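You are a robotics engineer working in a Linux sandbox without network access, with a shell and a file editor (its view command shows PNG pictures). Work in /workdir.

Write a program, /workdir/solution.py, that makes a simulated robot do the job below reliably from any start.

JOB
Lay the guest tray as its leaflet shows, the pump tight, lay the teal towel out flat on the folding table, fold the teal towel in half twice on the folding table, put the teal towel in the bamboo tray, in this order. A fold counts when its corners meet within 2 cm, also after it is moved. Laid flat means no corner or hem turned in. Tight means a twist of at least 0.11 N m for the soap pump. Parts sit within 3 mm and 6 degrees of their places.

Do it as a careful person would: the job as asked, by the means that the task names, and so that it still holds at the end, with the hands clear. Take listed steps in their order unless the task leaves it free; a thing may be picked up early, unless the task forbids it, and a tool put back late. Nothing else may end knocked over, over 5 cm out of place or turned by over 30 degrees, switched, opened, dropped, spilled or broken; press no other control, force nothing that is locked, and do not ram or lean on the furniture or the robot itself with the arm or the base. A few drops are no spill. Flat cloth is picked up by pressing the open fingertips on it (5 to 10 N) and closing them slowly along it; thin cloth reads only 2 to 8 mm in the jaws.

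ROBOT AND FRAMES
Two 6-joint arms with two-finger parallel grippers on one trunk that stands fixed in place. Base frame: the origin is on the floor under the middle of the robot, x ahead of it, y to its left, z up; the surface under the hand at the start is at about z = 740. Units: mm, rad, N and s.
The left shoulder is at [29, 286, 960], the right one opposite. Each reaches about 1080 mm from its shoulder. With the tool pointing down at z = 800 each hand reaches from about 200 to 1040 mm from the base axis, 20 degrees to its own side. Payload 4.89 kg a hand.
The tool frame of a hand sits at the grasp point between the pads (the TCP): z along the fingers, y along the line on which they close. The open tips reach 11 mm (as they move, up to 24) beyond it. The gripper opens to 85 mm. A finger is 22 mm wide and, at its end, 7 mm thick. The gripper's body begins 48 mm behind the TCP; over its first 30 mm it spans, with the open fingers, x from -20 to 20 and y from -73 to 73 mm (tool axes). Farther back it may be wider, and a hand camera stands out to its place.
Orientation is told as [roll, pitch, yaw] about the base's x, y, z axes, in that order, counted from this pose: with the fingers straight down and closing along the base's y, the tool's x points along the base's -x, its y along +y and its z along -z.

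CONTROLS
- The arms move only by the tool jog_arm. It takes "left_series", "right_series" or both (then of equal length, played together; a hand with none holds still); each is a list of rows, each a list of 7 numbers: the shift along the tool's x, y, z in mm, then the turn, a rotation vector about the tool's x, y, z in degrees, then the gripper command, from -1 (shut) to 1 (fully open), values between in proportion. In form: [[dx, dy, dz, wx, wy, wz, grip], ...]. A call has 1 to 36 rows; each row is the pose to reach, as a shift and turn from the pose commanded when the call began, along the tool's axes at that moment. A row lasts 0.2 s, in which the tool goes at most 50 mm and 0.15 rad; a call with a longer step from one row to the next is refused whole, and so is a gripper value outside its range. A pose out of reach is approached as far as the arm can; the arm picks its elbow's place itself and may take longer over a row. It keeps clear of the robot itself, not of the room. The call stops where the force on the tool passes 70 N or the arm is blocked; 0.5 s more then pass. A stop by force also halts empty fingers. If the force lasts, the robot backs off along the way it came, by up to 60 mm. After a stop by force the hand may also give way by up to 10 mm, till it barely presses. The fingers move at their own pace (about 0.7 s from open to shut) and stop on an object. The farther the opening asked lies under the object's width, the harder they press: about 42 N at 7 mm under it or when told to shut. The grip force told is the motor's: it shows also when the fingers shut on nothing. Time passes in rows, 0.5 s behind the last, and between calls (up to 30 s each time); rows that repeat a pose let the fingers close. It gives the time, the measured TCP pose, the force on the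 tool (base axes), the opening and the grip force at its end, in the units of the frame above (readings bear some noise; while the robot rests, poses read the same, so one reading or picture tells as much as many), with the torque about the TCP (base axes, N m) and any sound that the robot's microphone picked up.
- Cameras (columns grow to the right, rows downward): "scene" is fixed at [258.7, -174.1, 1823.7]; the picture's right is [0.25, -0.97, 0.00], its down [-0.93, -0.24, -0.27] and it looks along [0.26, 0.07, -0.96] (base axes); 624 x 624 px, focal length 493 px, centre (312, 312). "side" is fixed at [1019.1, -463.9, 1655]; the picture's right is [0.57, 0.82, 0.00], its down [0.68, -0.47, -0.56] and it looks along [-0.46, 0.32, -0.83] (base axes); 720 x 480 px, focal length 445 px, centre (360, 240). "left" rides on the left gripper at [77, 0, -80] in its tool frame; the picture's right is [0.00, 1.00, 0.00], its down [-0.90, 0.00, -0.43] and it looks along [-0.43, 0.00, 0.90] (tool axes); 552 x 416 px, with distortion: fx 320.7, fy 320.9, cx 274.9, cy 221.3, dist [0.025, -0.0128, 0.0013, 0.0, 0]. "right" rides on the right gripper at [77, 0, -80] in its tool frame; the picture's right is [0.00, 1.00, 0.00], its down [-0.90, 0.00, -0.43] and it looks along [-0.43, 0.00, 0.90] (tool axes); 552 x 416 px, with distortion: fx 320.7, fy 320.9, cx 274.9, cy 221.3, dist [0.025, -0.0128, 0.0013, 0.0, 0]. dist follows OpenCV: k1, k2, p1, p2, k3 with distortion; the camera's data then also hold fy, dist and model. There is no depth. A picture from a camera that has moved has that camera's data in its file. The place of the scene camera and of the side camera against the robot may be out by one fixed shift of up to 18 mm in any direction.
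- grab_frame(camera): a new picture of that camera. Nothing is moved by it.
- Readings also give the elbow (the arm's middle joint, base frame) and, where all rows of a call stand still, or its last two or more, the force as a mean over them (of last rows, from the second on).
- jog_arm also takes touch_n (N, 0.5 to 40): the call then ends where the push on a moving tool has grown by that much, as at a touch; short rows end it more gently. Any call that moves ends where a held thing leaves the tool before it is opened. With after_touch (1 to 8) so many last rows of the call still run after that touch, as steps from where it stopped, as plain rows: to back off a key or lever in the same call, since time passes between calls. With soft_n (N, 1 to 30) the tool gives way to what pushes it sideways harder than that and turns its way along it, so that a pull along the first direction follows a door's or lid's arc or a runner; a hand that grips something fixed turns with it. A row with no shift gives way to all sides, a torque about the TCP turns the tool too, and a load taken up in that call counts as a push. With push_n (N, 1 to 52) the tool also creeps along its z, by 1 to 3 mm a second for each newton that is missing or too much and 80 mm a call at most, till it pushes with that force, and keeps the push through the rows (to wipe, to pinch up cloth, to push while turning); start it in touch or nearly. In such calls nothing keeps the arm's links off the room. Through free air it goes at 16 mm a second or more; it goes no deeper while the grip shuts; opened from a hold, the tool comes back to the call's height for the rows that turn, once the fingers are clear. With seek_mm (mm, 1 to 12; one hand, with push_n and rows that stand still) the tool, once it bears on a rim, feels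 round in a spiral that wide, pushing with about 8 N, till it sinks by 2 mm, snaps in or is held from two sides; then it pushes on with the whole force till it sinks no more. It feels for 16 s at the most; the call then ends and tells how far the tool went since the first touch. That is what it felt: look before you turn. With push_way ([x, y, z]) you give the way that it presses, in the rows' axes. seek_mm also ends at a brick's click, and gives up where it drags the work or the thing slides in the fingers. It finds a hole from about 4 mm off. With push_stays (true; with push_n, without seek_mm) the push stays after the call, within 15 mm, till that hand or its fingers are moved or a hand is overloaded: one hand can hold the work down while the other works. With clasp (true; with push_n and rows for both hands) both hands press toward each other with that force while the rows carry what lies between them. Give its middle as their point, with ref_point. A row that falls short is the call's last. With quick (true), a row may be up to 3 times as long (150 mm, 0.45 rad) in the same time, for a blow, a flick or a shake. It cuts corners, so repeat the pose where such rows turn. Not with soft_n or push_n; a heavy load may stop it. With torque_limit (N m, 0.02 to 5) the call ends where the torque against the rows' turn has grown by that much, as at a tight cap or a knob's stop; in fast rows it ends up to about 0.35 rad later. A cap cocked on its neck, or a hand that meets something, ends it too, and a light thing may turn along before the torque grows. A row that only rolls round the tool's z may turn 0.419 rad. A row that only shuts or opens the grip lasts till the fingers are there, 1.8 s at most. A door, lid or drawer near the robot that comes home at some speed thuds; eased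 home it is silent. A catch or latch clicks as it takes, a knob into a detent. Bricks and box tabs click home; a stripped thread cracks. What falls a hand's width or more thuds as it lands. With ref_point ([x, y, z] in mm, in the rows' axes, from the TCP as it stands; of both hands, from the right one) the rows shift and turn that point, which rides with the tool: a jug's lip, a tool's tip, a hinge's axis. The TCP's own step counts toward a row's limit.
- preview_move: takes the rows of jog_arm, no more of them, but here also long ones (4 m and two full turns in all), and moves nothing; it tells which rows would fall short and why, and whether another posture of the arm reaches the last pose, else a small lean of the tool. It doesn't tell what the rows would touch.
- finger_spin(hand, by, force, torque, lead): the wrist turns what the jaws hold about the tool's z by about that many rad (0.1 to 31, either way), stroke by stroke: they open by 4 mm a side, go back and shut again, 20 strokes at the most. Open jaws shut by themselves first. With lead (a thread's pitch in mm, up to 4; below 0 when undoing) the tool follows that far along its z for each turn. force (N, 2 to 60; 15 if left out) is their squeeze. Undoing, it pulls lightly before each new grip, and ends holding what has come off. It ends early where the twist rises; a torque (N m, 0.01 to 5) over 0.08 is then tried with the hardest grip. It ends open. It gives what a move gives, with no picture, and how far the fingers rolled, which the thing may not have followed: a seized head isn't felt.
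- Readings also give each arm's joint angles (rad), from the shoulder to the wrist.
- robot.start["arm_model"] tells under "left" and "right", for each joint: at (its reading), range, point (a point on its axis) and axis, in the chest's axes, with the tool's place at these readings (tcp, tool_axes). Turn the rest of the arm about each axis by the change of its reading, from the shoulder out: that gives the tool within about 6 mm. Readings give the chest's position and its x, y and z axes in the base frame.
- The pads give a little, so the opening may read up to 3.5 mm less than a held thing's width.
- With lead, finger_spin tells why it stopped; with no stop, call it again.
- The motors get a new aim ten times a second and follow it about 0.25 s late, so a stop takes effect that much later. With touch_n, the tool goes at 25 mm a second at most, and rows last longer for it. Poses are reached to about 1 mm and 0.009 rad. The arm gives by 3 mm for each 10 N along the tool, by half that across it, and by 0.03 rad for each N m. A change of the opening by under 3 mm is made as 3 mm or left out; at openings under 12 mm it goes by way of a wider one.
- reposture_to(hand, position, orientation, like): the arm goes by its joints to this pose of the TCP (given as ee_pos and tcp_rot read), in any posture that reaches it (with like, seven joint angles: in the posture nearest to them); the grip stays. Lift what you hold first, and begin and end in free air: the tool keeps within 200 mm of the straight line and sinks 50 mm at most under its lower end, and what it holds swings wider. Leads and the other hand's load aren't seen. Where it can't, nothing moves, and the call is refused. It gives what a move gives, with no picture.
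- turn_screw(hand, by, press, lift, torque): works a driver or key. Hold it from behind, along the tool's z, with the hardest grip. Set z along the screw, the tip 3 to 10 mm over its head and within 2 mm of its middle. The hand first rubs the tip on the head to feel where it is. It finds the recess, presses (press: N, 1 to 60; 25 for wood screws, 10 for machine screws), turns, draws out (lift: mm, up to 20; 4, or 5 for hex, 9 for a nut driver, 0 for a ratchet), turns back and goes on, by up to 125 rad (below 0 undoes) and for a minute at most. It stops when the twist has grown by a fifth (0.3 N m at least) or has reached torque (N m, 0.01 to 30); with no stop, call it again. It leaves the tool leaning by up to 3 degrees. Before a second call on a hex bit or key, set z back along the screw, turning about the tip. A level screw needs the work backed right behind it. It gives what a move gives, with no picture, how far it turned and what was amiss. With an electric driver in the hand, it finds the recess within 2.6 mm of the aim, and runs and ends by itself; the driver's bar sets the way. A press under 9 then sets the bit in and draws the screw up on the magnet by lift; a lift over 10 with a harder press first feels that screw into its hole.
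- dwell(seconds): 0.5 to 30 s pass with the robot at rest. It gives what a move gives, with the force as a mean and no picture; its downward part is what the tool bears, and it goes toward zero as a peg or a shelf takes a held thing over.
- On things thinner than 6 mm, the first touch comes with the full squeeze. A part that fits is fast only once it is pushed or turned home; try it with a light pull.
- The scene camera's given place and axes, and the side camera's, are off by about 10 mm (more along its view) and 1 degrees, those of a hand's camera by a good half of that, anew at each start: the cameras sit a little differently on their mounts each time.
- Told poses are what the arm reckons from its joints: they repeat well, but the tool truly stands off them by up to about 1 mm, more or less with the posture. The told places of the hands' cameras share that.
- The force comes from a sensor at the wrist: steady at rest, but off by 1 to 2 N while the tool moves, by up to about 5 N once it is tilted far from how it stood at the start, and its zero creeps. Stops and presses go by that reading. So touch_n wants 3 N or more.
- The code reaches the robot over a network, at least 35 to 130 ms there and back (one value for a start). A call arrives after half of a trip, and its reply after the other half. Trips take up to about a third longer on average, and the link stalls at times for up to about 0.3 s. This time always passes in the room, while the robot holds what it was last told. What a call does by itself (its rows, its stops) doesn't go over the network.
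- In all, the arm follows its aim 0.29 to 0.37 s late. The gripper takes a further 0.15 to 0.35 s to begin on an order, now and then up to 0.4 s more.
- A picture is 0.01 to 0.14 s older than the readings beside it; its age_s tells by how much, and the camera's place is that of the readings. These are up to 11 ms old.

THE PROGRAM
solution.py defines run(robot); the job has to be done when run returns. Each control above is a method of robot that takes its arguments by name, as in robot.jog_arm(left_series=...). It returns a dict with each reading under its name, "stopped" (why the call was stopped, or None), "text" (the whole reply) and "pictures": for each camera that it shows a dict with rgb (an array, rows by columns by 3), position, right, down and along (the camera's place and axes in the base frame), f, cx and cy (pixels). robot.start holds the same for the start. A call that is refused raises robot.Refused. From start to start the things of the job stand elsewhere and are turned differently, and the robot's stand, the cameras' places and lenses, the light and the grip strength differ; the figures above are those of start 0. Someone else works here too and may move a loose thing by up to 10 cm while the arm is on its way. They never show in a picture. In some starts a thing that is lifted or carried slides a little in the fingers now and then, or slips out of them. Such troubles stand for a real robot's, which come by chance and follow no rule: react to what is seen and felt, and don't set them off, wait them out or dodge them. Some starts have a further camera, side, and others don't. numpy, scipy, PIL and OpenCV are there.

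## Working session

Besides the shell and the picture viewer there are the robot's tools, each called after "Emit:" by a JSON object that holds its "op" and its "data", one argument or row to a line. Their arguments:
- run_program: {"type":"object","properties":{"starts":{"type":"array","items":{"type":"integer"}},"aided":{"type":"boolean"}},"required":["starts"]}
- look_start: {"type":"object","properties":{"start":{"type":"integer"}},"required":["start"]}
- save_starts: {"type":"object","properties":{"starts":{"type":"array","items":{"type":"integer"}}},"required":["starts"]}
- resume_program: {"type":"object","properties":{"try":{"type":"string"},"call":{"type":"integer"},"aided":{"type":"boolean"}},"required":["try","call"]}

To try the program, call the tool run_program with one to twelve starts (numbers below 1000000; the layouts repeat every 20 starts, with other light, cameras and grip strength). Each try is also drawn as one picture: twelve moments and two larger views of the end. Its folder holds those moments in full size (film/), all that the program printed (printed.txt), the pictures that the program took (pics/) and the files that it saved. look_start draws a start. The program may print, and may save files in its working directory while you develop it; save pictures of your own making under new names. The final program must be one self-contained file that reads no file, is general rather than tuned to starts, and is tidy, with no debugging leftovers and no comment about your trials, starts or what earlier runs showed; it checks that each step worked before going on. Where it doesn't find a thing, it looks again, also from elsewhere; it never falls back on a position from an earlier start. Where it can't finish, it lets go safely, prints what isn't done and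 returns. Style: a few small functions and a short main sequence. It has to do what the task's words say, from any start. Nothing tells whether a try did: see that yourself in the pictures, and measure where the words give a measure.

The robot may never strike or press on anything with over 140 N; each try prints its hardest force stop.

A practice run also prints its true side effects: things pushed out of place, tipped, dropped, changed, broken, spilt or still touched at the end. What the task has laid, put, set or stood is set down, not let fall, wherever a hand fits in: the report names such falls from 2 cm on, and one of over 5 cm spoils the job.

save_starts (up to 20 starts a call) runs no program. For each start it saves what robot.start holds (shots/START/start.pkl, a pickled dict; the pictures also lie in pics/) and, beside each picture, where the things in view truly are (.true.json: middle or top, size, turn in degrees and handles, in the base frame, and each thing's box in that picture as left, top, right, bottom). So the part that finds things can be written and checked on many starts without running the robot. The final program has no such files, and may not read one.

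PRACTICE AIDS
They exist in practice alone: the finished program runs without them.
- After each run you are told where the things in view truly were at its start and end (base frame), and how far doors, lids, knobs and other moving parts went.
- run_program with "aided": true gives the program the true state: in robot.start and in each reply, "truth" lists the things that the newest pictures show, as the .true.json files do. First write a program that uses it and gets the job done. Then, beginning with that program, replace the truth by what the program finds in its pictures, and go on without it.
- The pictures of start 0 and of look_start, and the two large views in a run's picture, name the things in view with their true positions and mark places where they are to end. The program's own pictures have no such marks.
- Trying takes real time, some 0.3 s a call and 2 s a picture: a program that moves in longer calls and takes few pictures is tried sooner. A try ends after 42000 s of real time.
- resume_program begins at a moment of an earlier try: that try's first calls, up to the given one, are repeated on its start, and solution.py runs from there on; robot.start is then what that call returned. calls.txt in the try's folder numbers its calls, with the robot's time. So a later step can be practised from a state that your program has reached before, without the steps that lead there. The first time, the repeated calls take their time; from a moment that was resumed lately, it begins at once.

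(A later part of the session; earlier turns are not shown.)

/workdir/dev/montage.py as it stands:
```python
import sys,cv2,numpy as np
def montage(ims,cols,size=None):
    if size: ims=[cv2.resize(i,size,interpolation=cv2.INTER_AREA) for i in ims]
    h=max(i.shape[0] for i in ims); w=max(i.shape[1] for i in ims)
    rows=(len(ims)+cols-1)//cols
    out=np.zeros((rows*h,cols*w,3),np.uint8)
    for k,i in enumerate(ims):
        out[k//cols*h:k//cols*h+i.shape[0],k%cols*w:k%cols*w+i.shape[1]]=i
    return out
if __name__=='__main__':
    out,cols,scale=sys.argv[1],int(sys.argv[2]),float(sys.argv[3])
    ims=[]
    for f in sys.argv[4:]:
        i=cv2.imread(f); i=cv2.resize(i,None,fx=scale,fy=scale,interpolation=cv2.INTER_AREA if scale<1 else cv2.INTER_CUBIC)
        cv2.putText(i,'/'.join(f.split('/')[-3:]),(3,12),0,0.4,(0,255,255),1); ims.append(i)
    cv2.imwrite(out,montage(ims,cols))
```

```bash
cd /workdir && cat src/g_pump.py; cat dev/e1.py dev/logs.sh dev/plot.py
```

```text
# ---------------------------------------------------------------- mounting the pump

COLLAR, COLLAR_WIDTH = 76.0, 30.0
TIP_IN_STAND, TIP_ON_NECK = TABLE + 14, TABLE + 37


def neck(rig):
    return rig.places[BOTTLE.name][:3]


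def round_views(rig, hand, target, distance):
    return [rig.glance(hand, target, distance, yaw) for yaw in (0, -1, 1)]


def pump_on_bottle(rig):
    place = placed(BOTTLE_PART.place, view_tray(rig))
    pump, value = standing_pump(round_views(rig, "right", at(place, TABLE + 110), 200), place, TIP_ON_NECK - 5, 8)
    note("on bottle", pump.tip - place, np.degrees(wrap(bearing(pump.spout) - rig.places[TRAY.name][3] - np.pi)), value)
    rig.places[BOTTLE.name][:2] = (pump.tip[:2] + place[:2]) / 2 if value > 0.38 else place[:2]
    return pump if value > 0.38 else None


def check_standing(rig, pump):
    """Looks closely with the hand that reaches the pump and, if possible, the bottle too."""
    hand = max(HANDS, key=lambda each: min(spare_reach(each, at(point, CLEAR + 30)) for point in (pump.tip, neck(rig))))
    hand = hand if spare_reach(hand, at(pump.tip, CLEAR + 30)) > 0 else OTHER[hand]
    return hand, *standing_pump(round_views(rig, hand, pump.tip + UP * 80, 200), pump.tip, TIP_IN_STAND, 15)


def check_lying(rig, pump, limit):
    """Looks closely from above and from both sides."""
    middle = pump.tip + 40 * pump.axis
    hand = "left" if spare_reach("left", at(middle, CLEAR)) > 40 else "right"
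    views = [rig.glance(hand, middle, 250, bearing(pump.axis) + quarter * np.pi / 2, lean)
             for quarter, lean in ((1, -0.3), (0, 0.15), (-1, -0.3))]
    return hand, *lying_pump(views, middle, limit)


def find_pump(rig):
    """The loose pump, standing or lying, and the hand that is to take it."""
    limit = far_limit(rig)
    for spot in lookouts(rig.places["pump"]):
        views = round_views(rig, nearer_hand(spot), spot, 400)
        pump, value = standing_pump(views, spot, TIP_IN_STAND, 150)
        note("standing", pump.tip, pump.spout, value)
        if value > 0.38 and norm(pump.tip[:2] - neck(rig)[:2]) > 40:
            hand, pump, value = check_standing(rig, pump)
            note("close", pump.tip, pump.spout, value)
            if value > 0.45:
                return pump, hand
        pump, value = lying_pump(views, spot, limit)
        note("lying", pump.tip, pump.axis, value)
        if value > 0.35:
            hand, pump, value = check_lying(rig, pump, limit)
            note("close", pump.tip, pump.axis, value)
            if value > 0.55:
                return pump, hand
    raise Trouble("the pump is not to be seen")


def grip_collar(rig, hand, pump):
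    close_on(rig, hand, pump.tip + UP * COLLAR, tool_axes(wrap(bearing(pump.spout), np.pi)), COLLAR_WIDTH)


def grip_lying(rig, hand, pump):
    """Grips the lying pump by its collar or else by its tube, wherever the fingers get well past it."""
    axes = tool_axes(bearing(pump.axis))
    for needed, (along, width) in product((7, 2), ((58, COLLAR_WIDTH), (30, 5), (10, 5))):
        point = pump.tip + along * pump.axis
        low = at(point, max(point[2] - 15, TABLE + 1) + tip_reach(width))
        rig.opening[hand] = width + 13
        rig.travel(hand, at(low, ABOVE), axes)
        touched = rig.move(hand, low, axes, touch_n=4)
        depth = point[2] + tip_reach(width) - rig.position(hand)[2]
        note("lying grip", along, touched, depth)
        if depth > needed:
            rig.shift(hand, UP * (1 + touched))
            squeeze(rig, hand, width)
            return width


def offer(rig, pump):
    """The left hand tilts the pump's head up toward the right shoulder; gives the pump as it then is."""
    own = np.array([pump.tip - rig.position("left"), pump.axis, pump.spout]) @ rig.axes("left")
    own[:2, 1] = 0
    axes = tool_axes(-2.3, np.arcsin(pump.axis[2]) / 2 - np.pi / 4)
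    rig.travel("left", at(free_spot(rig, HANDS), TABLE + 160) - axes @ (own[0] + COLLAR * own[1]), axes)
    tip, axis, spout = own @ rig.axes("left").T
    return Pump(rig.position("left") + tip, unit(axis), spout)


def hand_over(rig, pump):
    """The right hand takes the collar from the left one, crosswise, with its camera on the spout's side."""
    collar, front = pump.tip + COLLAR * pump.axis, rig.axes("left")[:, 1]
    front = front * np.sign(front @ pump.spout)
    axes = np.c_[front, np.cross(front, pump.axis), -pump.axis]
    rig.opening["right"] = COLLAR_WIDTH + 20
    rig.fly("right", collar + 55 * pump.axis, axes)
    rig.settle("right", collar + 55 * pump.axis, axes)
    rig.look("right")
    try:
        if rig.move("right", collar, axes, touch_n=6):
            note("met", (rig.position("right") - collar) @ axes, rig.force("right") @ axes)
            raise Trouble("the right hand met something at the pump")
        rig.settle("right", collar, axes)
        squeeze(rig, "right", COLLAR_WIDTH)
    except Trouble:
        rig.shift("right", 120 * pump.axis)
        raise
    note("handed", rig.force("left"), rig.force("right"))
    rig.grip("left", COLLAR_WIDTH + 14)
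    rig.shift("left", -70 * rig.axes("left")[:, 2])
    return pump.spout @ rig.axes("right")


def take_pump(rig):
    """Gets the pump's collar into a hand that reaches the bottle; gives the hand and the spout's way in the tool's axes."""
    for _ in range(4):
        pump, hand = find_pump(rig)
        rig.places["pump"] = pump.tip
        if pump.axis is UP:
            grip_collar(rig, hand, pump)
            rig.shift(hand, UP * 70)
            if spare_reach(hand, at(neck(rig), CLEAR + 20)) > 5:
                return hand, pump.spout @ rig.axes(hand)
            rig.places["pump"] = set_aside(rig, hand, tipped=True)
            continue
        width = grip_lying(rig, hand, pump)
        if width is None:
            raise Trouble("the fingers find no room round the pump")
        if hand == "left" and width == COLLAR_WIDTH:
            return "right", hand_over(rig, offer(rig, pump))
        rig.places["pump"] = set_aside(rig, hand)
    raise Trouble("no hand gets the pump to the bottle")


def drop_in(rig, hand, axes):
    """Lowers the pump's tube into the bottle and its collar onto the neck."""
    seat = at(neck(rig), TIP_ON_NECK + COLLAR)
    rig.travel(hand, seat + UP * 90, axes)
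    for x, y in ((0, 0), (4, 0), (-4, 0), (0, 4), (0, -4), (8, 0), (-8, 0), (12, 0), (-12, 0)):
        over = seat + axes @ [x, y, -72]
        rig.move(hand, over, axes)
        rig.settle(hand, over, axes, COLLAR)
        touched = rig.shift(hand, -UP * 32, touch_n=3)
        note("drop", x, y, touched, rig.position(hand) - seat)
        if not touched:
            break
        rig.move(hand, at(rig.position(hand), over[2]))
    else:
        rig.places["pump"] = set_aside(rig, hand, tipped=True)
        raise Trouble("the pump's tube did not go into the bottle")
    if not rig.move(hand, seat + UP * 16, touch_n=4):
        rig.settle(hand, seat + UP * 16, axes, 25)
        rig.shift(hand, -UP * 24, touch_n=3, pace=1.5)
    note("dropped", rig.position(hand) - seat, rig.force(hand))


def twist(rig, hand, angle):
    """Turns the held collar clockwise by angle; tells whether it became tight on the way."""
    goal, rest = rig.yaw(hand) - angle, rig.twisting(hand)
    turns = np.linspace(0, np.degrees(angle), int(abs(angle) / 0.12) + 2)[1:]
    if rig.steps(hand, np.outer(turns, [0, 0, 0, 0, 0, 1]), push_n=4, torque_limit=0.13 if angle > 0 else 0.6):
        while rig.yaw(hand) > goal:
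            rig.steps(hand, [[0, 0, 0, 0, 0, 3]] * 3)
            note("twist", np.degrees(rig.yaw(hand) - goal), rig.twisting(hand), rest)
            if rig.twisting(hand) - rest > 0.17:
                return True
    return False


def turn_collar(rig, hand, strokes):
    """Turns the held collar by these angles, gripping it anew in between; gives the turn at which it was tight, or 0."""
    place, turned = at(neck(rig), TIP_ON_NECK + COLLAR + 1), 0
    for stroke in strokes:
        if turned:
            axes = tool_axes(rig.yaw(hand) + stroke)
            rig.grip(hand, 85)
            rig.move(hand, place, axes)
            rig.settle(hand, place, axes)
            squeeze(rig, hand, COLLAR_WIDTH)
        yaw = rig.yaw(hand)
        tight = twist(rig, hand, stroke)
        turned += yaw - rig.yaw(hand)
        note("stroke", np.degrees(turned), rig.position(hand) - place, rig.twisting(hand), tight)
        if tight:
            return turned
    return 0


def screw_on(rig, hand, spout):
    """Sets the pump on the neck, turns it back till it sits, then screws it down; tells whether it became tight."""
    yaw = np.clip(rig.places[TRAY.name][3] + bearing(spout), -1.2, 0.8)
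    rig.places["pump"] = neck(rig)
    drop_in(rig, hand, tool_axes(yaw - 1))
    try:
        twist(rig, hand, -1)
        note("sought", rig.position(hand) - neck(rig), rig.force(hand), 0)
        return turn_collar(rig, hand, [np.pi / 2] + 6 * [np.pi]) > 3.5 * np.pi
    finally:
        let_go(rig, hand)


def unscrew(rig, pump):
    """Takes the pump off the bottle again; gives the hand and the spout's way in the tool's axes."""
    grip_collar(rig, "right", pump)
    spout = pump.spout @ rig.axes("right")
    turn_collar(rig, "right", [-np.pi / 2] + 4 * [-np.pi])
    rig.shift("right", UP * 75)
    return "right", spout


def mount_pump(rig):
    """Screws the pump tight on the bottle, with its spout over the tray's large compartment."""
    pump = pump_on_bottle(rig) if norm(rig.places["pump"][:2] - neck(rig)[:2]) < 100 else None
    for _ in range(3):
        tight = screw_on(rig, *(unscrew(rig, pump) if pump else take_pump(rig)))
        pump = pump_on_bottle(rig)
        if tight and pump and pump.spout[:2] @ heading(rig.places[TRAY.name][3]) < -np.cos(0.1):
            break
    if not (tight and pump):
        raise Trouble("the pump is not tight on the bottle")
def run(robot):
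    rig=Rig(robot); N=('bamboo tray','square soap bottle','soap pump','soap dish','guest soap')
    try:
        attempt(rig,survey,tries=2)

        attempt(rig,lay_part,BOTTLE_PART,tries=3)
        attempt(rig,mount_pump,tries=3)
        attempt(rig,lay_part,DISH_PART,tries=3)
        attempt(rig,lay_part,SOAP_PART,tries=3)
        note('DONE')
    except (Trouble,robot.Refused) as t: note('FAILED',t)
#!/bin/bash
# usage: logs.sh RUN [egrep pattern] [width]
for d in $(ls -d /workdir/runs/$1_start* | sort -V); do echo "== ${d##*/}"; grep -v "^{" $d/log.txt | grep -E "${2:-.}" | cut -c1-${3:-150}; done
import pickle,glob,sys,cv2,numpy as np
from montage import montage
run=sys.argv[1]; only=sys.argv[2].split(',') if len(sys.argv)>2 and sys.argv[2] else None; size=int(sys.argv[3]) if len(sys.argv)>3 else 220
ims=[]
for d in sorted(glob.glob(f'/workdir/runs/{run}_start*'),key=lambda s:int(s.split('start')[1])):
    s=d.split('start')[1]
    if only and s not in only: continue
    try: D=pickle.load(open(d+'/data.pkl','rb'))
    except FileNotFoundError: continue
    for k,e in enumerate(D):
        a,b=e['ims']; n=a.shape[0]; y=np.arange(n)[None,:]*1.5-300+e['spot'][1]
        im=np.where((((y>e['outline'][:,1].mean())&a.any(2))|~b.any(2))[...,None],a,b)[::-1,::-1,::-1].copy()
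        px=lambda p:tuple(int(v) for v in (n-1-(np.array(p[:2])-e['spot']+300)/1.5)[::-1])
        for i,c in enumerate(e['tw']['own_corners']): cv2.circle(im,px(c),5,(0,0,255),-1); cv2.putText(im,str(i),px(np.array(c[:2])+[0,-8]),0,0.6,(255,255,255),2)
        for p in e.get('pair',[]): cv2.arrowedLine(im,px(p[0]-30*p[1]),px(p[0]+25*p[1]),(0,255,255),3)
        im=cv2.resize(im[30:-30,30:-30],(size,size),interpolation=cv2.INTER_AREA)
        cv2.putText(im,f"{s}.{k} {e['tw']['lies_open']} {e.get('act')}",(2,14),0,0.5,(0,255,255),1); ims.append(im)
cv2.imwrite('/workdir/view/a.png',montage(ims,1560//size)); print(len(ims))
```

```bash
cd /workdir && cat src/c_fit.py src/c_pump.py
```

```text
# ---------------------------------------------------------------- rigid things

Shape = namedtuple("Shape", "name size radius mouth colour")
TRAY = Shape("bamboo tray", (324, 226, 20), 0, 0, lambda r, g, b: r + 0.3 * g - 1.3 * b)
BOTTLE = Shape("bottle", (44, 44, 73), 3, 15, lambda r, g, b: np.minimum(g - r, 2 * (g - b)))
DISH = Shape("dish", (54, 80, 27), 1, 0, lambda r, g, b: 0.6 * np.minimum(r, np.minimum(g, b)) - np.maximum(r - g - 25, 0))
SOAP = Shape("soap", (38, 64, 22), 5, 0, lambda r, g, b: 1.3 * r - 1.9 * g + 0.6 * b)
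MOUTH_RADIUS = 7.0
Edges = namedtuple("Edges", "points normals targets weights share")


def corners_of(size, inset=0.0):
    half = np.array(size) / 2
    return np.array(list(product((-1, 1), repeat=3))) * (half - inset) + UP * half[2]


def trace(view, level, points, pose, normals, reach, swell=0.0, weight=1.0):
    """Finds the steepest fall of level along each outline point's normal."""
    world = placed(points, pose)
    start = view.project(world)
    steps = np.arange(-reach - 3, reach + 3.1, 0.5)
    lines = start[:, None] + (swell * view.scale(world)[:, None] + steps)[..., None] * normals[:, None]
    values = view.sample(level, lines)
    fall = -ndimage.gaussian_filter1d(values, 2.0, axis=1, order=1)
    rows, best = np.arange(len(fall)), fall[:, 6:-6].argmax(1) + 6
    before, peak, after = (fall[rows, best + k] for k in (-1, 0, 1))
    offset = steps[best] + 0.25 * (after - before) / np.maximum(2 * peak - before - after, 1e-6)
    visible = view.sample(view.clear, lines).min(1) > 0.99
    good = visible & (values[rows, best - 6] - values[rows, best + 6] > 10) & (peak >= np.maximum(before, after))
    return Edges(points, normals, (start * normals).sum(1) + offset, good * weight, visible)


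def find_edges(view, shape, pose, reach):
    """The picture's edges near the shape's outline and, for the bottle, near its mouth."""
    own = corners_of(shape.size, shape.radius)
    pixels = view.project(placed(own, pose))
    hull = cv2.convexHull(pixels.astype(np.float32), returnPoints=False).ravel()
    points, normals = [], []
    for a, b in zip(hull, np.roll(hull, -1)):
        share = np.linspace(0.08, 0.92, int(np.clip(norm(pixels[b] - pixels[a]) / 3, 1, 30)))[:, None]
        points.append(own[a] + share * (own[b] - own[a]))
        normals.append(np.ones_like(share) * unit(-across(pixels[b] - pixels[a])))
    outline = trace(view, view.level(shape.colour), np.concatenate(points), pose, np.concatenate(normals),
                    reach, shape.radius, 0.25 if shape.mouth else 1.0)
    if not shape.mouth:
        return outline
    ring = np.array([at(MOUTH_RADIUS * heading(a), shape.size[2] + shape.mouth) for a in np.arange(24) * np.pi / 12])
    pixels = view.project(placed(ring, pose))
    normals = np.array([unit(across(d)) for d in np.roll(pixels, 1, 0) - np.roll(pixels, -1, 0)])
    normals *= np.sign((normals * (pixels - pixels.mean(0))).sum())
    mouth = trace(view, -0.3 * view.rgb[..., 1], ring, pose, normals, min(reach, 5))
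    return Edges(*map(np.concatenate, zip(outline, mouth)))


def edge_errors(view, edges, pose):
    return (view.project(placed(edges.points, pose)) * edges.normals).sum(1) - edges.targets


def fit_pose(views, shape, pose, give=0.0):
    """Refines a pose, its height only as far as give lets it; also tells what share of the outline is confirmed."""
    pose, free = np.array(pose, float), np.array([1, 1, give, 0.02])
    slack = 0 if views[0].mount.any() else 0.03 * shape.size[0] * views[0].scale(pose[:3]) + 0.5

    def errors(step, edges):
        return np.concatenate([edge_errors(v, e, pose + step * free) * e.weights for v, e in edges] + [step * 0.02])

    for reach in np.array([8, 8, 5, 3, 2]) + slack:
        edges = [(view, find_edges(view, shape, pose, reach)) for view in views]
        pose += least_squares(errors, np.zeros(4), args=(edges,), loss="cauchy", f_scale=reach / 5, max_nfev=10).x * free
    agree = np.concatenate([(e.weights > 0) & (abs(edge_errors(v, e, pose)) < 1.4 + slack) for v, e in edges])
    return pose, agree.sum() / max(sum(e.share.sum() for _, e in edges), (0.4 if shape is TRAY else 0.75) * len(agree))


def blobs(view, shape, foot):
    """Rough poses of the patches that have the shape's colour and size."""
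    level = cv2.GaussianBlur(view.level(shape.colour), (0, 0), 1.2)
    size, found = np.array(shape.size[:2]), []
    for cut in np.linspace(np.percentile(level, 30), level[view.clear].max(), 10)[-2:0:-1]:
        patches = cv2.morphologyEx(np.uint8((level > cut) & view.clear), cv2.MORPH_OPEN, np.ones((5, 5)))
        for contour in cv2.findContours(patches, cv2.RETR_EXTERNAL, cv2.CHAIN_APPROX_SIMPLE)[0]:
            flat = view.on_level(contour[:, 0], foot + shape.size[2] * 0.6)[:, :2]
            middle, sides, angle = cv2.minAreaRect(flat.astype(np.float32))
            for quarter in (0, 1):
                extra = np.roll(sides, quarter) - size
                pose = np.r_[middle, foot, wrap(np.radians(angle + 90 * quarter), np.pi)]
                new = all(norm((pose - other) * [1, 1, 0, 30]) > 6 for other in found)
                if new and np.all((extra > -0.22 * size) & (extra < 0.1 * size + 0.7 * shape.size[2])):
                    found.append(pose)
    return found


def detect(view, shape, foot, guess=None):
    """The shape's pose in one picture, or None."""
    fits = [] if guess is None else [fit_pose([view], shape, guess)]
    if not fits or fits[0][1] < 0.7:
        fits += [fit_pose([view], shape, pose) for pose in blobs(view, shape, foot)]
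    pose, share = max(fits, key=lambda fit: fit[1], default=(None, 0))
    return pose if share > 0.55 else None


def calibrate(views, things):
    """Fits the views' shared camera mount together with the poses of things, a list of (shape, pose)."""
    mount, scale = views[0].mount, np.array([1, 1, 1, 0.002, 0.002, 0.002])
    poses = np.array([pose for _, pose in things])

    def errors(x, edges):
        mount[:], poses[:, [0, 1, 3]] = x[:6] * scale, x[6:].reshape(-1, 3) * [1, 1, 0.01]
        return np.concatenate([edge_errors(v, e, poses[k]) * e.weights for v, k, e in edges] + [x[:6] * 0.15])

    for reach in (14, 9, 5, 3, 2):
        edges = [(v, k, find_edges(v, shape, poses[k], reach)) for v in views for k, (shape, _) in enumerate(things)]
        start = np.r_[mount / scale, (poses[:, [0, 1, 3]] / [1, 1, 0.01]).ravel()]
        errors(least_squares(errors, start, args=(edges,), loss="cauchy", f_scale=reach / 5, max_nfev=12).x, edges)
    agree = np.concatenate([((e.weights > 0) & (abs(edge_errors(v, e, poses[k])) < 1))[e.share] for v, k, e in edges])
    return poses, agree.mean()


# ---------------------------------------------------------------- the pump

Pump = namedtuple("Pump", "tip axis spout")
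PUMP_RINGS, SPOUT = ((15.0, 70.0), (8.5, 94.0)), 88.5


def whiteness(view):
    return np.log(cv2.GaussianBlur(view.rgb.min(2), (0, 0), 0.6) + 25)


def direction(azimuth, elevation):
    return np.stack([np.cos(azimuth) * np.cos(elevation), np.sin(azimuth) * np.cos(elevation), np.sin(elevation)], -1)


def slopes(view):
    grey = np.log(cv2.GaussianBlur(view.rgb.mean(2), (0, 0), 0.7) + 40)
    return np.dstack([cv2.Sobel(grey, cv2.CV_32F, *order, scale=1 / 8) for order in ((1, 0), (0, 1))])


def edge_strength(view, slope, points, normals):
    """How clearly the picture has an edge, of either sign, across each normal."""
    pixels = view.project(points)
    normal = view.project(points + normals) - pixels
    along = abs((view.sample(slope, pixels) * normal).sum(-1)) / norm(normal, axis=-1)
    return np.minimum(along / 0.08, 1) * view.sample(view.clear, pixels)


def lying_score(view, white, slope, guesses):
    """How well each guess (tip x, y, z, azimuth and elevation toward the head) shows a white tube on a chrome collar."""
    tip, axis = guesses[:, None, :3], direction(guesses[:, 3], guesses[:, 4])[:, None]
    side = np.cross(axis, tip - view.frame()[0])
    side /= norm(side, axis=2, keepdims=True)

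    def spots(lengths, offsets):
        pairs = np.array(list(product(lengths, offsets)))
        return tip + axis * pairs[:, :1] + side * pairs[:, 1:]

    lengths = np.r_[-2, 2, 7:48:5]
    tube = view.sample(white, view.project(spots(lengths, (-10, -4, -1.2, 1.2, 4, 10)))).reshape(len(tip), -1, 6)
    core = tube[..., 2:4].mean(2)
    ridge = np.tanh(np.minimum(tube[..., 2] - tube[..., 1], tube[..., 3] - tube[..., 4]) / 0.3)
    ridge[:, 0] = np.tanh((core[:, 1] - core[:, 0]) / 0.25)
    ridge = (ridge * view.sample(view.clear, view.project(spots(lengths, [0])))).mean(1)
    alone = np.clip((core - tube[..., [0, 5]].max(2))[:, 3:].mean(1) / 0.25, 0, 1)
    stripes = edge_strength(view, slope, spots((57, 65), range(-12, 13, 4)), side).mean(1)
    head = edge_strength(view, slope, spots((86, 91), (-8, -4, 0, 4, 8)), side).mean(1)
    collar = view.sample(white, view.project(spots((56, 61, 66), range(-12, 13, 3))))
    grey = np.clip((np.median(core, 1) - np.median(collar, 1)) / 0.4, 0, 1)
    return ridge * np.prod([0.3 + 0.7 * np.minimum(sign, 1) for sign in (alone, stripes / 0.4, head / 0.4, grey)], 0)


def climb(score, start, spread, rounds=14):
    """Maximises a score of many guesses at once by sampling round the best ones."""
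    random, centre, spread = np.random.default_rng(0), np.array(start, float), np.array(spread, float)
    for _ in range(rounds):
        guesses = centre + spread * random.standard_normal((600, len(centre)))
        best = guesses[np.argsort(score(guesses))[-25:]]
        centre, spread = best.mean(0), 0.7 * best.std(0) + 0.3 * spread
    return centre, score(centre[None])[0]


def table_grid(middle, half, step):
    span = np.arange(-half, half + 1, step)
    return np.stack(np.meshgrid(span + middle[0], span + middle[1], indexing="ij"), -1).astype(float)


def peaks(score, window, count):
    rows, columns = np.nonzero(score == ndimage.maximum_filter(score, window))
    return [(rows[k], columns[k]) for k in np.argsort(-score[rows, columns])[:count]]


def tube_ends(view, middle, limit):
    """The pixels of both ends of whatever looks most like the white tube round middle."""
    grid = table_grid(middle, 240, 1.5)
    pixels = view.project(np.insert(grid, 2, TABLE + 25, axis=2))
    white, clear = view.sample(whiteness(view), pixels), view.sample(view.clear, pixels) * (grid[..., 0] < limit)
    angles, scores = np.arange(32) * np.pi / 16, []
    for angle in angles:
        def moved(image, ahead, aside):
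            way = (ahead * heading(angle) + aside * across(heading(angle))) / 1.5
            return cv2.warpAffine(image, np.c_[np.eye(2), -way[::-1]], image.shape[::-1])
        ridge = np.clip(white - np.maximum(moved(white, 0, 6), moved(white, 0, -6)), -0.1, 0.35) * clear
        scores.append(sum(moved(ridge, ahead, 0) for ahead in range(3, 44, 5))
                      + 2 * np.clip(moved(white, 3, 0) - moved(white, -4, 0), -0.1, 0.35) * clear)
    scores = np.array(scores)
    ends = [[at(grid[i, j] + length * heading(angles[scores[:, i, j].argmax()]), TABLE + 25) for length in (0, 50)]
            for i, j in peaks(scores.max(0), 21, 6)]
    return view.project(np.array(ends + [pair[::-1] for pair in ends]))


def tube_guesses(view, ends):
    """The ways in which a tube can lie so that the picture shows it between these two pixels."""
    guesses = []
    for low, high in product(range(3, 70, 4), range(12, 50, 6)):
        tip = view.on_level(ends[0], TABLE + low)
        axis = unit(view.on_level(ends[1], TABLE + high) - tip)
        guesses.append(np.r_[tip, bearing(axis), np.arcsin(axis[2])])
    return np.array(guesses)


def find_spout(views, tip, axis, near=np.zeros(3)):
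    """The way in which the spout points, within 25 degrees of near if that is given."""
    angles, first = np.radians(np.arange(360))[:, None, None], unit(np.cross(axis, [1, 0, 0.01]))
    spokes = np.cos(angles) * first + np.sin(angles) * np.cross(axis, first)
    strength = np.zeros((5, 360))
    for view in views:
        slope, sides = slopes(view), np.cross(spokes, tip + SPOUT * axis - view.frame()[0])
        sides /= norm(sides, axis=2, keepdims=True)
        for row, side in product(range(5), (-2.3, 2.3)):
            points = tip + (SPOUT + row - 2) * axis + spokes * np.arange(13, 28, 2)[:, None] + side * sides
            strength[row] += edge_strength(view, slope, points, sides).mean(1)
    strength = ndimage.gaussian_filter1d(strength, 3, mode="wrap").max(0)
    return spokes[np.argmax(strength * (spokes[:, 0] @ near >= 0.9 * norm(near))), 0]


def lying_pump(views, middle, limit):
    """The pump if it lies near middle, no farther ahead than limit, with a score from 0 to 1."""
    maps = [(view, whiteness(view), slopes(view)) for view in views]

    def score(guesses):
        heights = guesses[:, 2:3] + np.sin(guesses[:, 4:]) * (0, 61, 88) - TABLE
        senseless = np.maximum((1, 13, 6) - heights, heights - (90, 50, 60)).clip(0).sum(1) + (guesses[:, 0] - limit).clip(0)
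        return np.mean([lying_score(*each, guesses) for each in maps], 0) - senseless / 15

    groups = [tube_guesses(view, ends) for view in views for ends in tube_ends(view, middle, limit)]
    found = [climb(score, group[score(group).argmax()], (4, 4, 6, 0.08, 0.12), 2) for group in groups]
    found = [climb(score, guess, (3, 3, 5, 0.06, 0.12)) for guess, _ in sorted(found, key=lambda pair: -pair[1])[:4]]
    best, value = max(found, key=lambda pair: pair[1])
    tip, axis = best[:3], direction(*best[3:])
    return Pump(tip, axis, find_spout(views, tip, axis)), value


def standing_pump(views, middle, foot, half):
    """The pump if it stands near middle with its tip at the height foot, with a score from 0 to 1."""
    maps = [slopes(view) for view in views]
    outward = direction(np.arange(16) * np.pi / 8, np.zeros(16))
    rings = np.concatenate([outward * radius + UP * (foot + height) for radius, height in PUMP_RINGS])
    normals = np.tile(outward, (len(PUMP_RINGS), 1))

    def score(places):
        points = np.insert(places, 2, 0, axis=1)[:, None] + rings
        return np.mean([edge_strength(v, m, points, normals) - 0.5 * edge_strength(v, m, points, np.cross(normals, UP))
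                        for v, m in zip(views, maps)], (0, 2))

    grid = table_grid(middle, half, 2.5)
    coarse = np.array([score(row) for row in grid])
    best, value = max((climb(score, grid[peak], (2, 2), 4) for peak in peaks(coarse, 9, 3)), key=lambda pair: pair[1])
    return Pump(at(best, foot), UP, find_spout(views, at(best, foot), UP)), value
```

```bash
cd /workdir && for s in 2 7; do echo == $s; cut -c1-230 runs/032_start$s/log.txt 2>/dev/null | grep -v pinched | head -70; done; ls runs | tail -8
```

```text
== 2
  22.7 calibration right 1.0 [-1.64, 1.57, -13.5, 1.3, 8.35, -4.13] 1
  41.8 calibration left 0.77 [-0.24, -1.59, -1.57, 4.71, 6.46, 3.76] 3
  48.3 spot [526.0, 68.0] 174.26
  52.7 flat? 3 [218.86, 116.48, 255.26, 30.61] 0.21 32.21 -0.42 43.46
  52.7 seen 2 open 0.24 top 796.0 sides [219.0, 116.0, 255.0, 31.0] [[554, 64, 743], [656, 67, 754], [503, 94, 779], [408, 151, 743]]
  84.9 stretched 372.3 [6.0, 4.8]
 100.6 flat? 4 [243.96, 218.21, 173.46, 272.79] 0.53 50.33 0.24 5.77
 100.6 seen 2 open 0.54 top 780.0 sides [244.0, 218.0, 173.0, 273.0] [[392, -74, 745], [626, -41, 743], [481, 176, 749], [403, 205, 743]]
 127.7 stretched 375.0 [4.5, 3.2]
 142.9 flat? 1 [64.37, 386.71, 71.96, 345.6] 0.48 15.03 0.59 20.12
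 142.9 seen 2 open 0.49 top 767.0 sides [64.0, 387.0, 72.0, 346.0] [[664, -91, 758], [556, 4, 743], [466, 255, 743], [391, -20, 751]]
 171.0 stretched 244.12 [4.5, 3.2]
 190.2 flat? 4 [274.27, 301.69, 293.57, 289.95] 0.98 18.45 -0.01 11.71
 190.2 seen 2 open 0.94 top 760.0 sides [274.0, 302.0, 294.0, 290.0] [[368, -81, 743], [647, -87, 743], [667, 219, 743], [370, 211, 744]]
 215.5 stretched 273.6 [2.8, 4.0]
 230.0 flat? 2 [290.71, 295.11, 295.49, 297.11] 1.03 10.51 0.04 3.82
 230.0 seen 1 open 1.0 top 751.0 sides [291.0, 295.0, 295.0, 297.0] [[370, -102, 743], [670, -81, 743], [662, 212, 743], [358, 200, 744]]
 267.8 flat? 2 [31.34, 353.39, 34.69, 345.64] 0.39 22.88 -0.56 28.88
 267.8 seen 2 open 0.4 top 779.0 sides [31.0, 353.0, 35.0, 346.0] [[603, 249, 743], [625, 90, 756], [445, -59, 752], [587, 109, 756]]
 292.9 stretched 222.61 [4.5, 4.5]
 307.5 flat? 3 [295.1, 287.7, 290.96, 301.18] 1.02 4.12 -0.03 20.75
 307.5 seen 2 open 1.0 top 754.0 sides [295.0, 288.0, 291.0, 301.0] [[386, 220, 743], [681, 202, 754], [675, -90, 747], [376, -87, 743]]
 333.1 stretched 259.3 [4.0, 2.8]
 352.1 flat? 3 [295.33, 296.37, 289.32, 294.31] 1.03 7.74 0.03 26.29
 352.1 seen 2 open 1.0 top 756.0 sides [295.0, 296.0, 289.0, 294.0] [[680, 223, 743], [682, -79, 756], [385, -84, 747], [383, 210, 743]]
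 377.2 stretched 260.8 [2.8, 4.0]
 391.8 flat? 2 [294.55, 284.15, 298.28, 300.57] 1.03 7.95 0.01 17.1
 391.8 seen 2 open 1.0 top 755.0 sides [295.0, 284.0, 298.0, 301.0] [[678, 210, 743], [679, -77, 755], [381, -94, 746], [374, 209, 743]]
 423.2 stretched 271.6 [4.8, 2.5]
 437.6 flat? 3 [293.76, 288.1, 297.49, 302.51] 1.02 15.29 -0.1 3.68
 437.6 seen 1 open 0.99 top 753.0 sides [294.0, 288.0, 297.0, 303.0] [[389, 260, 743], [684, 213, 753], [657, -77, 748], [361, -44, 743]]
 473.3 flat? 3 [167.6, 126.49, 145.84, 60.88] 0.17 20.66 -0.28 66.27
 473.3 seen 1 open 0.2 top 814.0 sides [168.0, 126.0, 146.0, 61.0] [[597, 128, 743], [701, 9, 743], [693, 30, 783], [682, 49, 743]]
 513.3 flat? 1 [23.47, 375.78, 24.39, 363.18] 0.47 3.15 -0.46 22.55
 513.3 seen 2 open 0.48 top 776.0 sides [23.0, 376.0, 24.0, 363.0] [[622, 281, 743], [579, 117, 743], [412, -31, 754], [634, 120, 752]]
 544.5 stretched 321.01 [3.2, 2.5]
 552.1 trouble the towel does not come to lie flat
 568.8 flat? 2 [51.63, 334.32, 90.86, 361.12] 0.34 71.17 0.71 0.0
 568.8 seen 1 open 0.37 top 783.0 sides [52.0, 334.0, 91.0, 361.0] [[521, 299, 747], [636, 220, 749], [806, 35, 751], [739, 163, 743]]
 608.8 flat? 2 [10.76, 395.83, 53.9, 371.73] 0.44 22.94 -0.47 14.38
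 608.8 seen 2 open 0.46 top 777.0 sides [11.0, 396.0, 54.0, 372.0] [[627, 272, 743], [581, 94, 743], [399, -61, 751], [513, 96, 743]]
 638.2 stretched 257.73 [5.5, 4.0]
 652.8 flat? 4 [280.84, 279.15, 278.63, 301.88] 0.95 10.22 -0.27 5.8
 652.8 seen 2 open 0.92 top 758.0 sides [281.0, 279.0, 279.0, 302.0] [[476, 271, 743], [742, 178, 743], [665, -95, 743], [393, -22, 743]]
 678.0 stretched 258.31 [4.0, 3.5]
 697.0 flat? 2 [298.0, 303.64, 292.74, 283.15] 1.03 3.98 0.02 24.54
 697.0 seen 2 open 1.0 top 754.0 sides [298.0, 304.0, 293.0, 283.0] [[680, 227, 743], [683, -80, 743], [381, -76, 743], [377, 209, 743]]
 725.2 stretched 273.1 [3.2, 4.0]
 744.7 flat? 2 [288.94, 302.94, 297.31, 292.04] 1.02 4.07 -0.05 18.95
 744.7 seen 1 open 0.99 top 754.0 sides [289.0, 303.0, 297.0, 292.0] [[384, 206, 743], [686, 190, 743], [664, -115, 743], [370, -88, 743]]
 781.9 flat? 1 [33.33, 271.9, 141.57, 319.75] 0.39 76.78 -0.76 21.55
 781.9 seen 2 open 0.41 top 782.0 sides [33.0, 272.0, 142.0, 320.0] [[596, 123, 743], [450, -58, 755], [619, 98, 743], [613, 226, 754]]
 805.4 stretched 222.01 [3.2, 4.0]
 820.4 flat? 3 [217.68, 280.64, 258.17, 301.53] 0.81 36.82 -0.02 29.04
 820.4 seen 2 open 0.8 top 770.0 sides [218.0, 281.0, 258.0, 302.0] [[624, 212, 743], [654, -69, 743], [437, -65, 743], [394, 237, 743]]
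 843.0 stretched 264.61 [4.0, 5.2]
 857.6 flat? 2 [275.44, 303.76, 294.02, 283.94] 1.0 15.12 -0.05 20.42
 857.6 seen 2 open 0.97 top 757.0 sides [275.0, 304.0, 294.0, 284.0] [[679, 211, 743], [668, -98, 743], [401, -69, 743], [380, 215, 743]]
 880.3 stretched 261.2 [2.5, 4.0]
 895.0 flat? 2 [290.75, 291.22, 289.26, 293.5] 1.02 11.5 -0.01 15.21
 895.0 seen 2 open 0.99 top 752.0 sides [291.0, 291.0, 289.0, 294.0] [[675, 218, 743], [670, -75, 743], [372, -81, 743], [379, 221, 743]]
 917.1 stretched 278.1 [3.2, 4.0]
 932.5 flat? 2 [293.98, 294.12, 298.0, 293.15] 1.03 11.48 0.02 12.3
 932.5 seen 1 open 1.0 top 752.0 sides [294.0, 294.0, 298.0, 293.0] [[671, 209, 743], [676, -86, 743], [376, -102, 743], [369, 201, 743]]
 970.9 flat? 1 [22.11, 353.2, 71.32, 321.54] 0.35 57.04 -0.34 24.23
 970.9 seen 2 open 0.38 top 787.0 sides [22.0, 353.0, 71.0, 322.0] [[448, -42, 747], [580, 61, 748], [631, 251, 743], [587, 86, 743]]
1000.8 stretched 342.61 [3.5, 3.5]
1017.7 flat? 2 [267.1, 406.63, 39.59, 280.86] 0.57 137.75 0.75 5.5
1017.7 seen 2 open 0.57 top 766.0 sides [267.0, 407.0, 40.0, 281.0] [[690, -98, 743], [403, -95, 743], [358, 181, 743], [424, -5, 756]]
1046.3 stretched 278.7 [4.0, 0.0]
== 7
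  21.3 calibration right 1.0 [-0.09, 3.59, 4.18, -3.52, -5.97, 8.59] 1
  39.6 calibration left 0.8 [7.03, -0.63, 6.11, 13.23, 0.16, -1.47] 3
  45.8 spot [566.0, 44.0] 164.0
  50.0 flat? 2 [217.48, 113.95, 249.1, 36.8] 0.21 26.98 -0.39 60.9
  50.0 seen 2 open 0.23 top 797.0 sides [217.0, 114.0, 249.0, 37.0] [[620, 43, 743], [718, 52, 752], [549, 69, 784], [472, 116, 743]]
  77.7 stretched 369.4 [5.6, 6.8]
  92.4 flat? 3 [261.2, 280.75, 96.09, 275.41] 0.49 100.81 0.19 0.0
  92.4 seen 2 open 0.52 top 782.0 sides [261.0, 281.0, 96.0, 275.0] [[434, -100, 745], [696, -53, 773], [494, 9, 743], [446, 178, 743]]
 117.3 stretched 230.9 [4.8, 3.6]
 131.7 flat? 4 [301.06, 288.91, 272.6, 299.04] 0.98 18.44 0.0 4.86
 131.7 seen 2 open 0.95 top 762.0 sides [301.0, 289.0, 273.0, 299.0] [[713, -80, 743], [706, 212, 750], [432, 211, 743], [410, -93, 748]]
 153.9 stretched 278.7 [2.4, 3.6]
 168.4 flat? 4 [297.18, 295.92, 294.66, 301.73] 1.02 4.27 0.04 0.0
 168.4 seen 1 open 1.0 top 751.0 sides [297.0, 296.0, 295.0, 302.0] [[713, -104, 743], [699, 192, 751], [397, 186, 743], [410, -122, 746]]
 203.8 flat? 3 [112.62, 129.65, 165.63, 102.39] 0.21 43.4 -0.42 49.74
 203.8 seen 1 open 0.22 top 811.0 sides [113.0, 130.0, 166.0, 102.0] [[587, 47, 743], [694, 158, 747], [554, 66, 744], [600, 76, 765]]
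 241.8 flat? 2 [31.16, 369.5, 55.58, 362.52] 0.35 37.46 -0.58 25.2
 241.8 seen 2 open 0.36 top 785.0 sides [31.0, 370.0, 56.0, 363.0] [[708, 200, 743], [591, 62, 745], [446, -94, 750], [560, -41, 743]]
 264.2 stretched 299.1 [4.4, 5.6]
 278.0 flat? 2 [136.85, 313.1, 246.92, 284.46] 0.64 99.1 0.3 0.0
 278.0 seen 2 open 0.64 top 776.0 sides [137.0, 313.0, 247.0, 284.0] [[714, 205, 743], [486, 100, 754], [576, -174, 764], [630, -55, 743]]
 295.9 trouble stopped in row 4 (left hand): the held thing left the tool; the commanded pose is now the measured one
 318.8 flat? 2 [187.33, 178.53, 166.1, 276.12] 0.51 23.12 -0.27 27.63
 318.8 seen 2 open 0.51 top 776.0 sides [187.0, 179.0, 166.0, 276.0] [[524, 131, 743], [470, -77, 760], [493, -127, 743], [608, -21, 743]]
 342.8 stretched 261.2 [3.6, 4.8]
 357.6 flat? 3 [274.84, 217.08, 289.22, 246.76] 0.74 10.58 -0.2 0.0
 357.6 seen 2 open 0.73 top 771.0 sides [275.0, 217.0, 289.0, 247.0] [[414, 159, 743], [374, -81, 748], [588, -77, 743], [702, 97, 755]]
 378.2 stretched 198.2 [4.8, 4.1]
 393.2 flat? 3 [298.02, 221.06, 296.87, 302.94] 0.96 48.47 -0.06 8.33
 393.2 seen 2 open 0.94 top 765.0 sides [298.0, 221.0, 297.0, 303.0] [[424, 160, 743], [411, -146, 749], [653, -58, 743], [724, 139, 751]]
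 422.8 stretched 251.32 [3.2, 6.5]
 436.3 flat? 3 [291.1, 286.44, 301.2, 303.09] 1.02 2.75 0.02 5.99
 436.3 seen 1 open 1.0 top 753.0 sides [291.0, 286.0, 301.0, 303.0] [[712, 188, 743], [408, 186, 749], [422, -121, 743], [717, -99, 750]]
 474.6 flat? 1 [333.68, 103.74, 288.31, 82.91] 0.5 67.69 0.22 39.55
 474.6 seen 1 open 0.51 top 776.0 sides [334.0, 104.0, 288.0, 83.0] [[623, 125, 757], [454, -34, 758], [601, 162, 750], [743, 123, 743]]
 511.7 flat? 3 [217.3, 218.06, 181.81, 294.41] 0.52 151.74 -0.37 22.29
 511.7 seen 2 open 0.51 top 777.0 sides [217.0, 218.0, 182.0, 294.0] [[725, 177, 750], [543, 210, 750], [450, -74, 756], [637, 49, 742]]
 537.5 stretched 200.21 [5.3, 2.7]
 551.5 flat? 3 [294.93, 250.32, 272.46, 298.93] 0.96 68.93 -0.03 0.0
 551.5 seen 1 open 0.94 top 765.0 sides [295.0, 250.0, 272.0, 299.0] [[423, 244, 753], [418, -59, 751], [716, -70, 748], [646, 150, 743]]
 577.3 trouble row 1 steps farther than a row can; nothing moved
 600.3 flat? 2 [244.61, 47.72, 305.5, 126.54] 0.36 24.74 0.79 0.82
 600.3 seen 2 open 0.37 top 790.0 sides [245.0, 48.0, 305.0, 127.0] [[662, 67, 743], [533, -88, 742], [528, -109, 767], [588, -68, 743]]
 628.0 stretched 301.8 [4.4, 4.4]
 643.1 flat? 2 [181.94, 296.42, 288.1, 280.77] 0.79 81.97 0.38 12.8
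 643.1 seen 2 open 0.77 top 760.0 sides [182.0, 296.0, 288.0, 281.0] [[685, 185, 743], [430, 93, 748], [536, -171, 743], [634, -24, 742]]
 666.5 stretched 278.3 [4.4, 2.4]
 685.4 flat? 2 [295.72, 289.24, 214.56, 301.66] 0.9 24.36 0.11 2.67
 685.4 seen 1 open 0.87 top 772.0 sides [296.0, 289.0, 215.0, 302.0] [[500, 179, 758], [419, -100, 745], [717, -61, 743], [656, 223, 766]]
 720.8 flat? 2 [115.98, 142.92, 111.47, 125.87] 0.19 5.39 0.77 32.03
 720.8 seen 1 open 0.21 top 812.0 sides [116.0, 143.0, 111.0, 126.0] [[545, 122, 743], [594, 52, 777], [572, 77, 743], [690, 158, 746]]
 757.8 flat? 1 [71.95, 310.66, 204.67, 273.56] 0.49 134.5 -0.53 36.83
 757.8 seen 1 open 0.5 top 768.0 sides [72.0, 311.0, 205.0, 274.0] [[440, -77, 754], [596, 137, 743], [725, 136, 743], [593, 142, 743]]
 791.4 flat? 2 [251.99, 89.14, 169.82, 140.12] 0.27 45.34 0.01 51.88
 791.4 seen 2 open 0.3 top 792.0 sides [252.0, 89.0, 170.0, 140.0] [[491, 32, 749], [595, 131, 742], [744, 65, 743], [572, 123, 743]]
 823.4 stretched 375.31 [4.8, 4.1]
 840.3 flat? 3 [287.83, 353.24, 43.63, 264.95] 0.49 103.1 0.0 20.37
 840.3 seen 2 open 0.51 top 767.0 sides [288.0, 353.0, 44.0, 265.0] [[730, -87, 743], [426, -100, 743], [477, 179, 743], [443, -80, 749]]
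 859.0 trouble stopped in row 8 (left hand): the held thing left the tool; the commanded pose is now the measured one
030_start0
031_start0
032_start12
032_start13
032_start2
032_start5
032_start7
032_start8
```

```bash
cd /workdir/dev && python3 plot.py 032 2 220
```

```text
24
```

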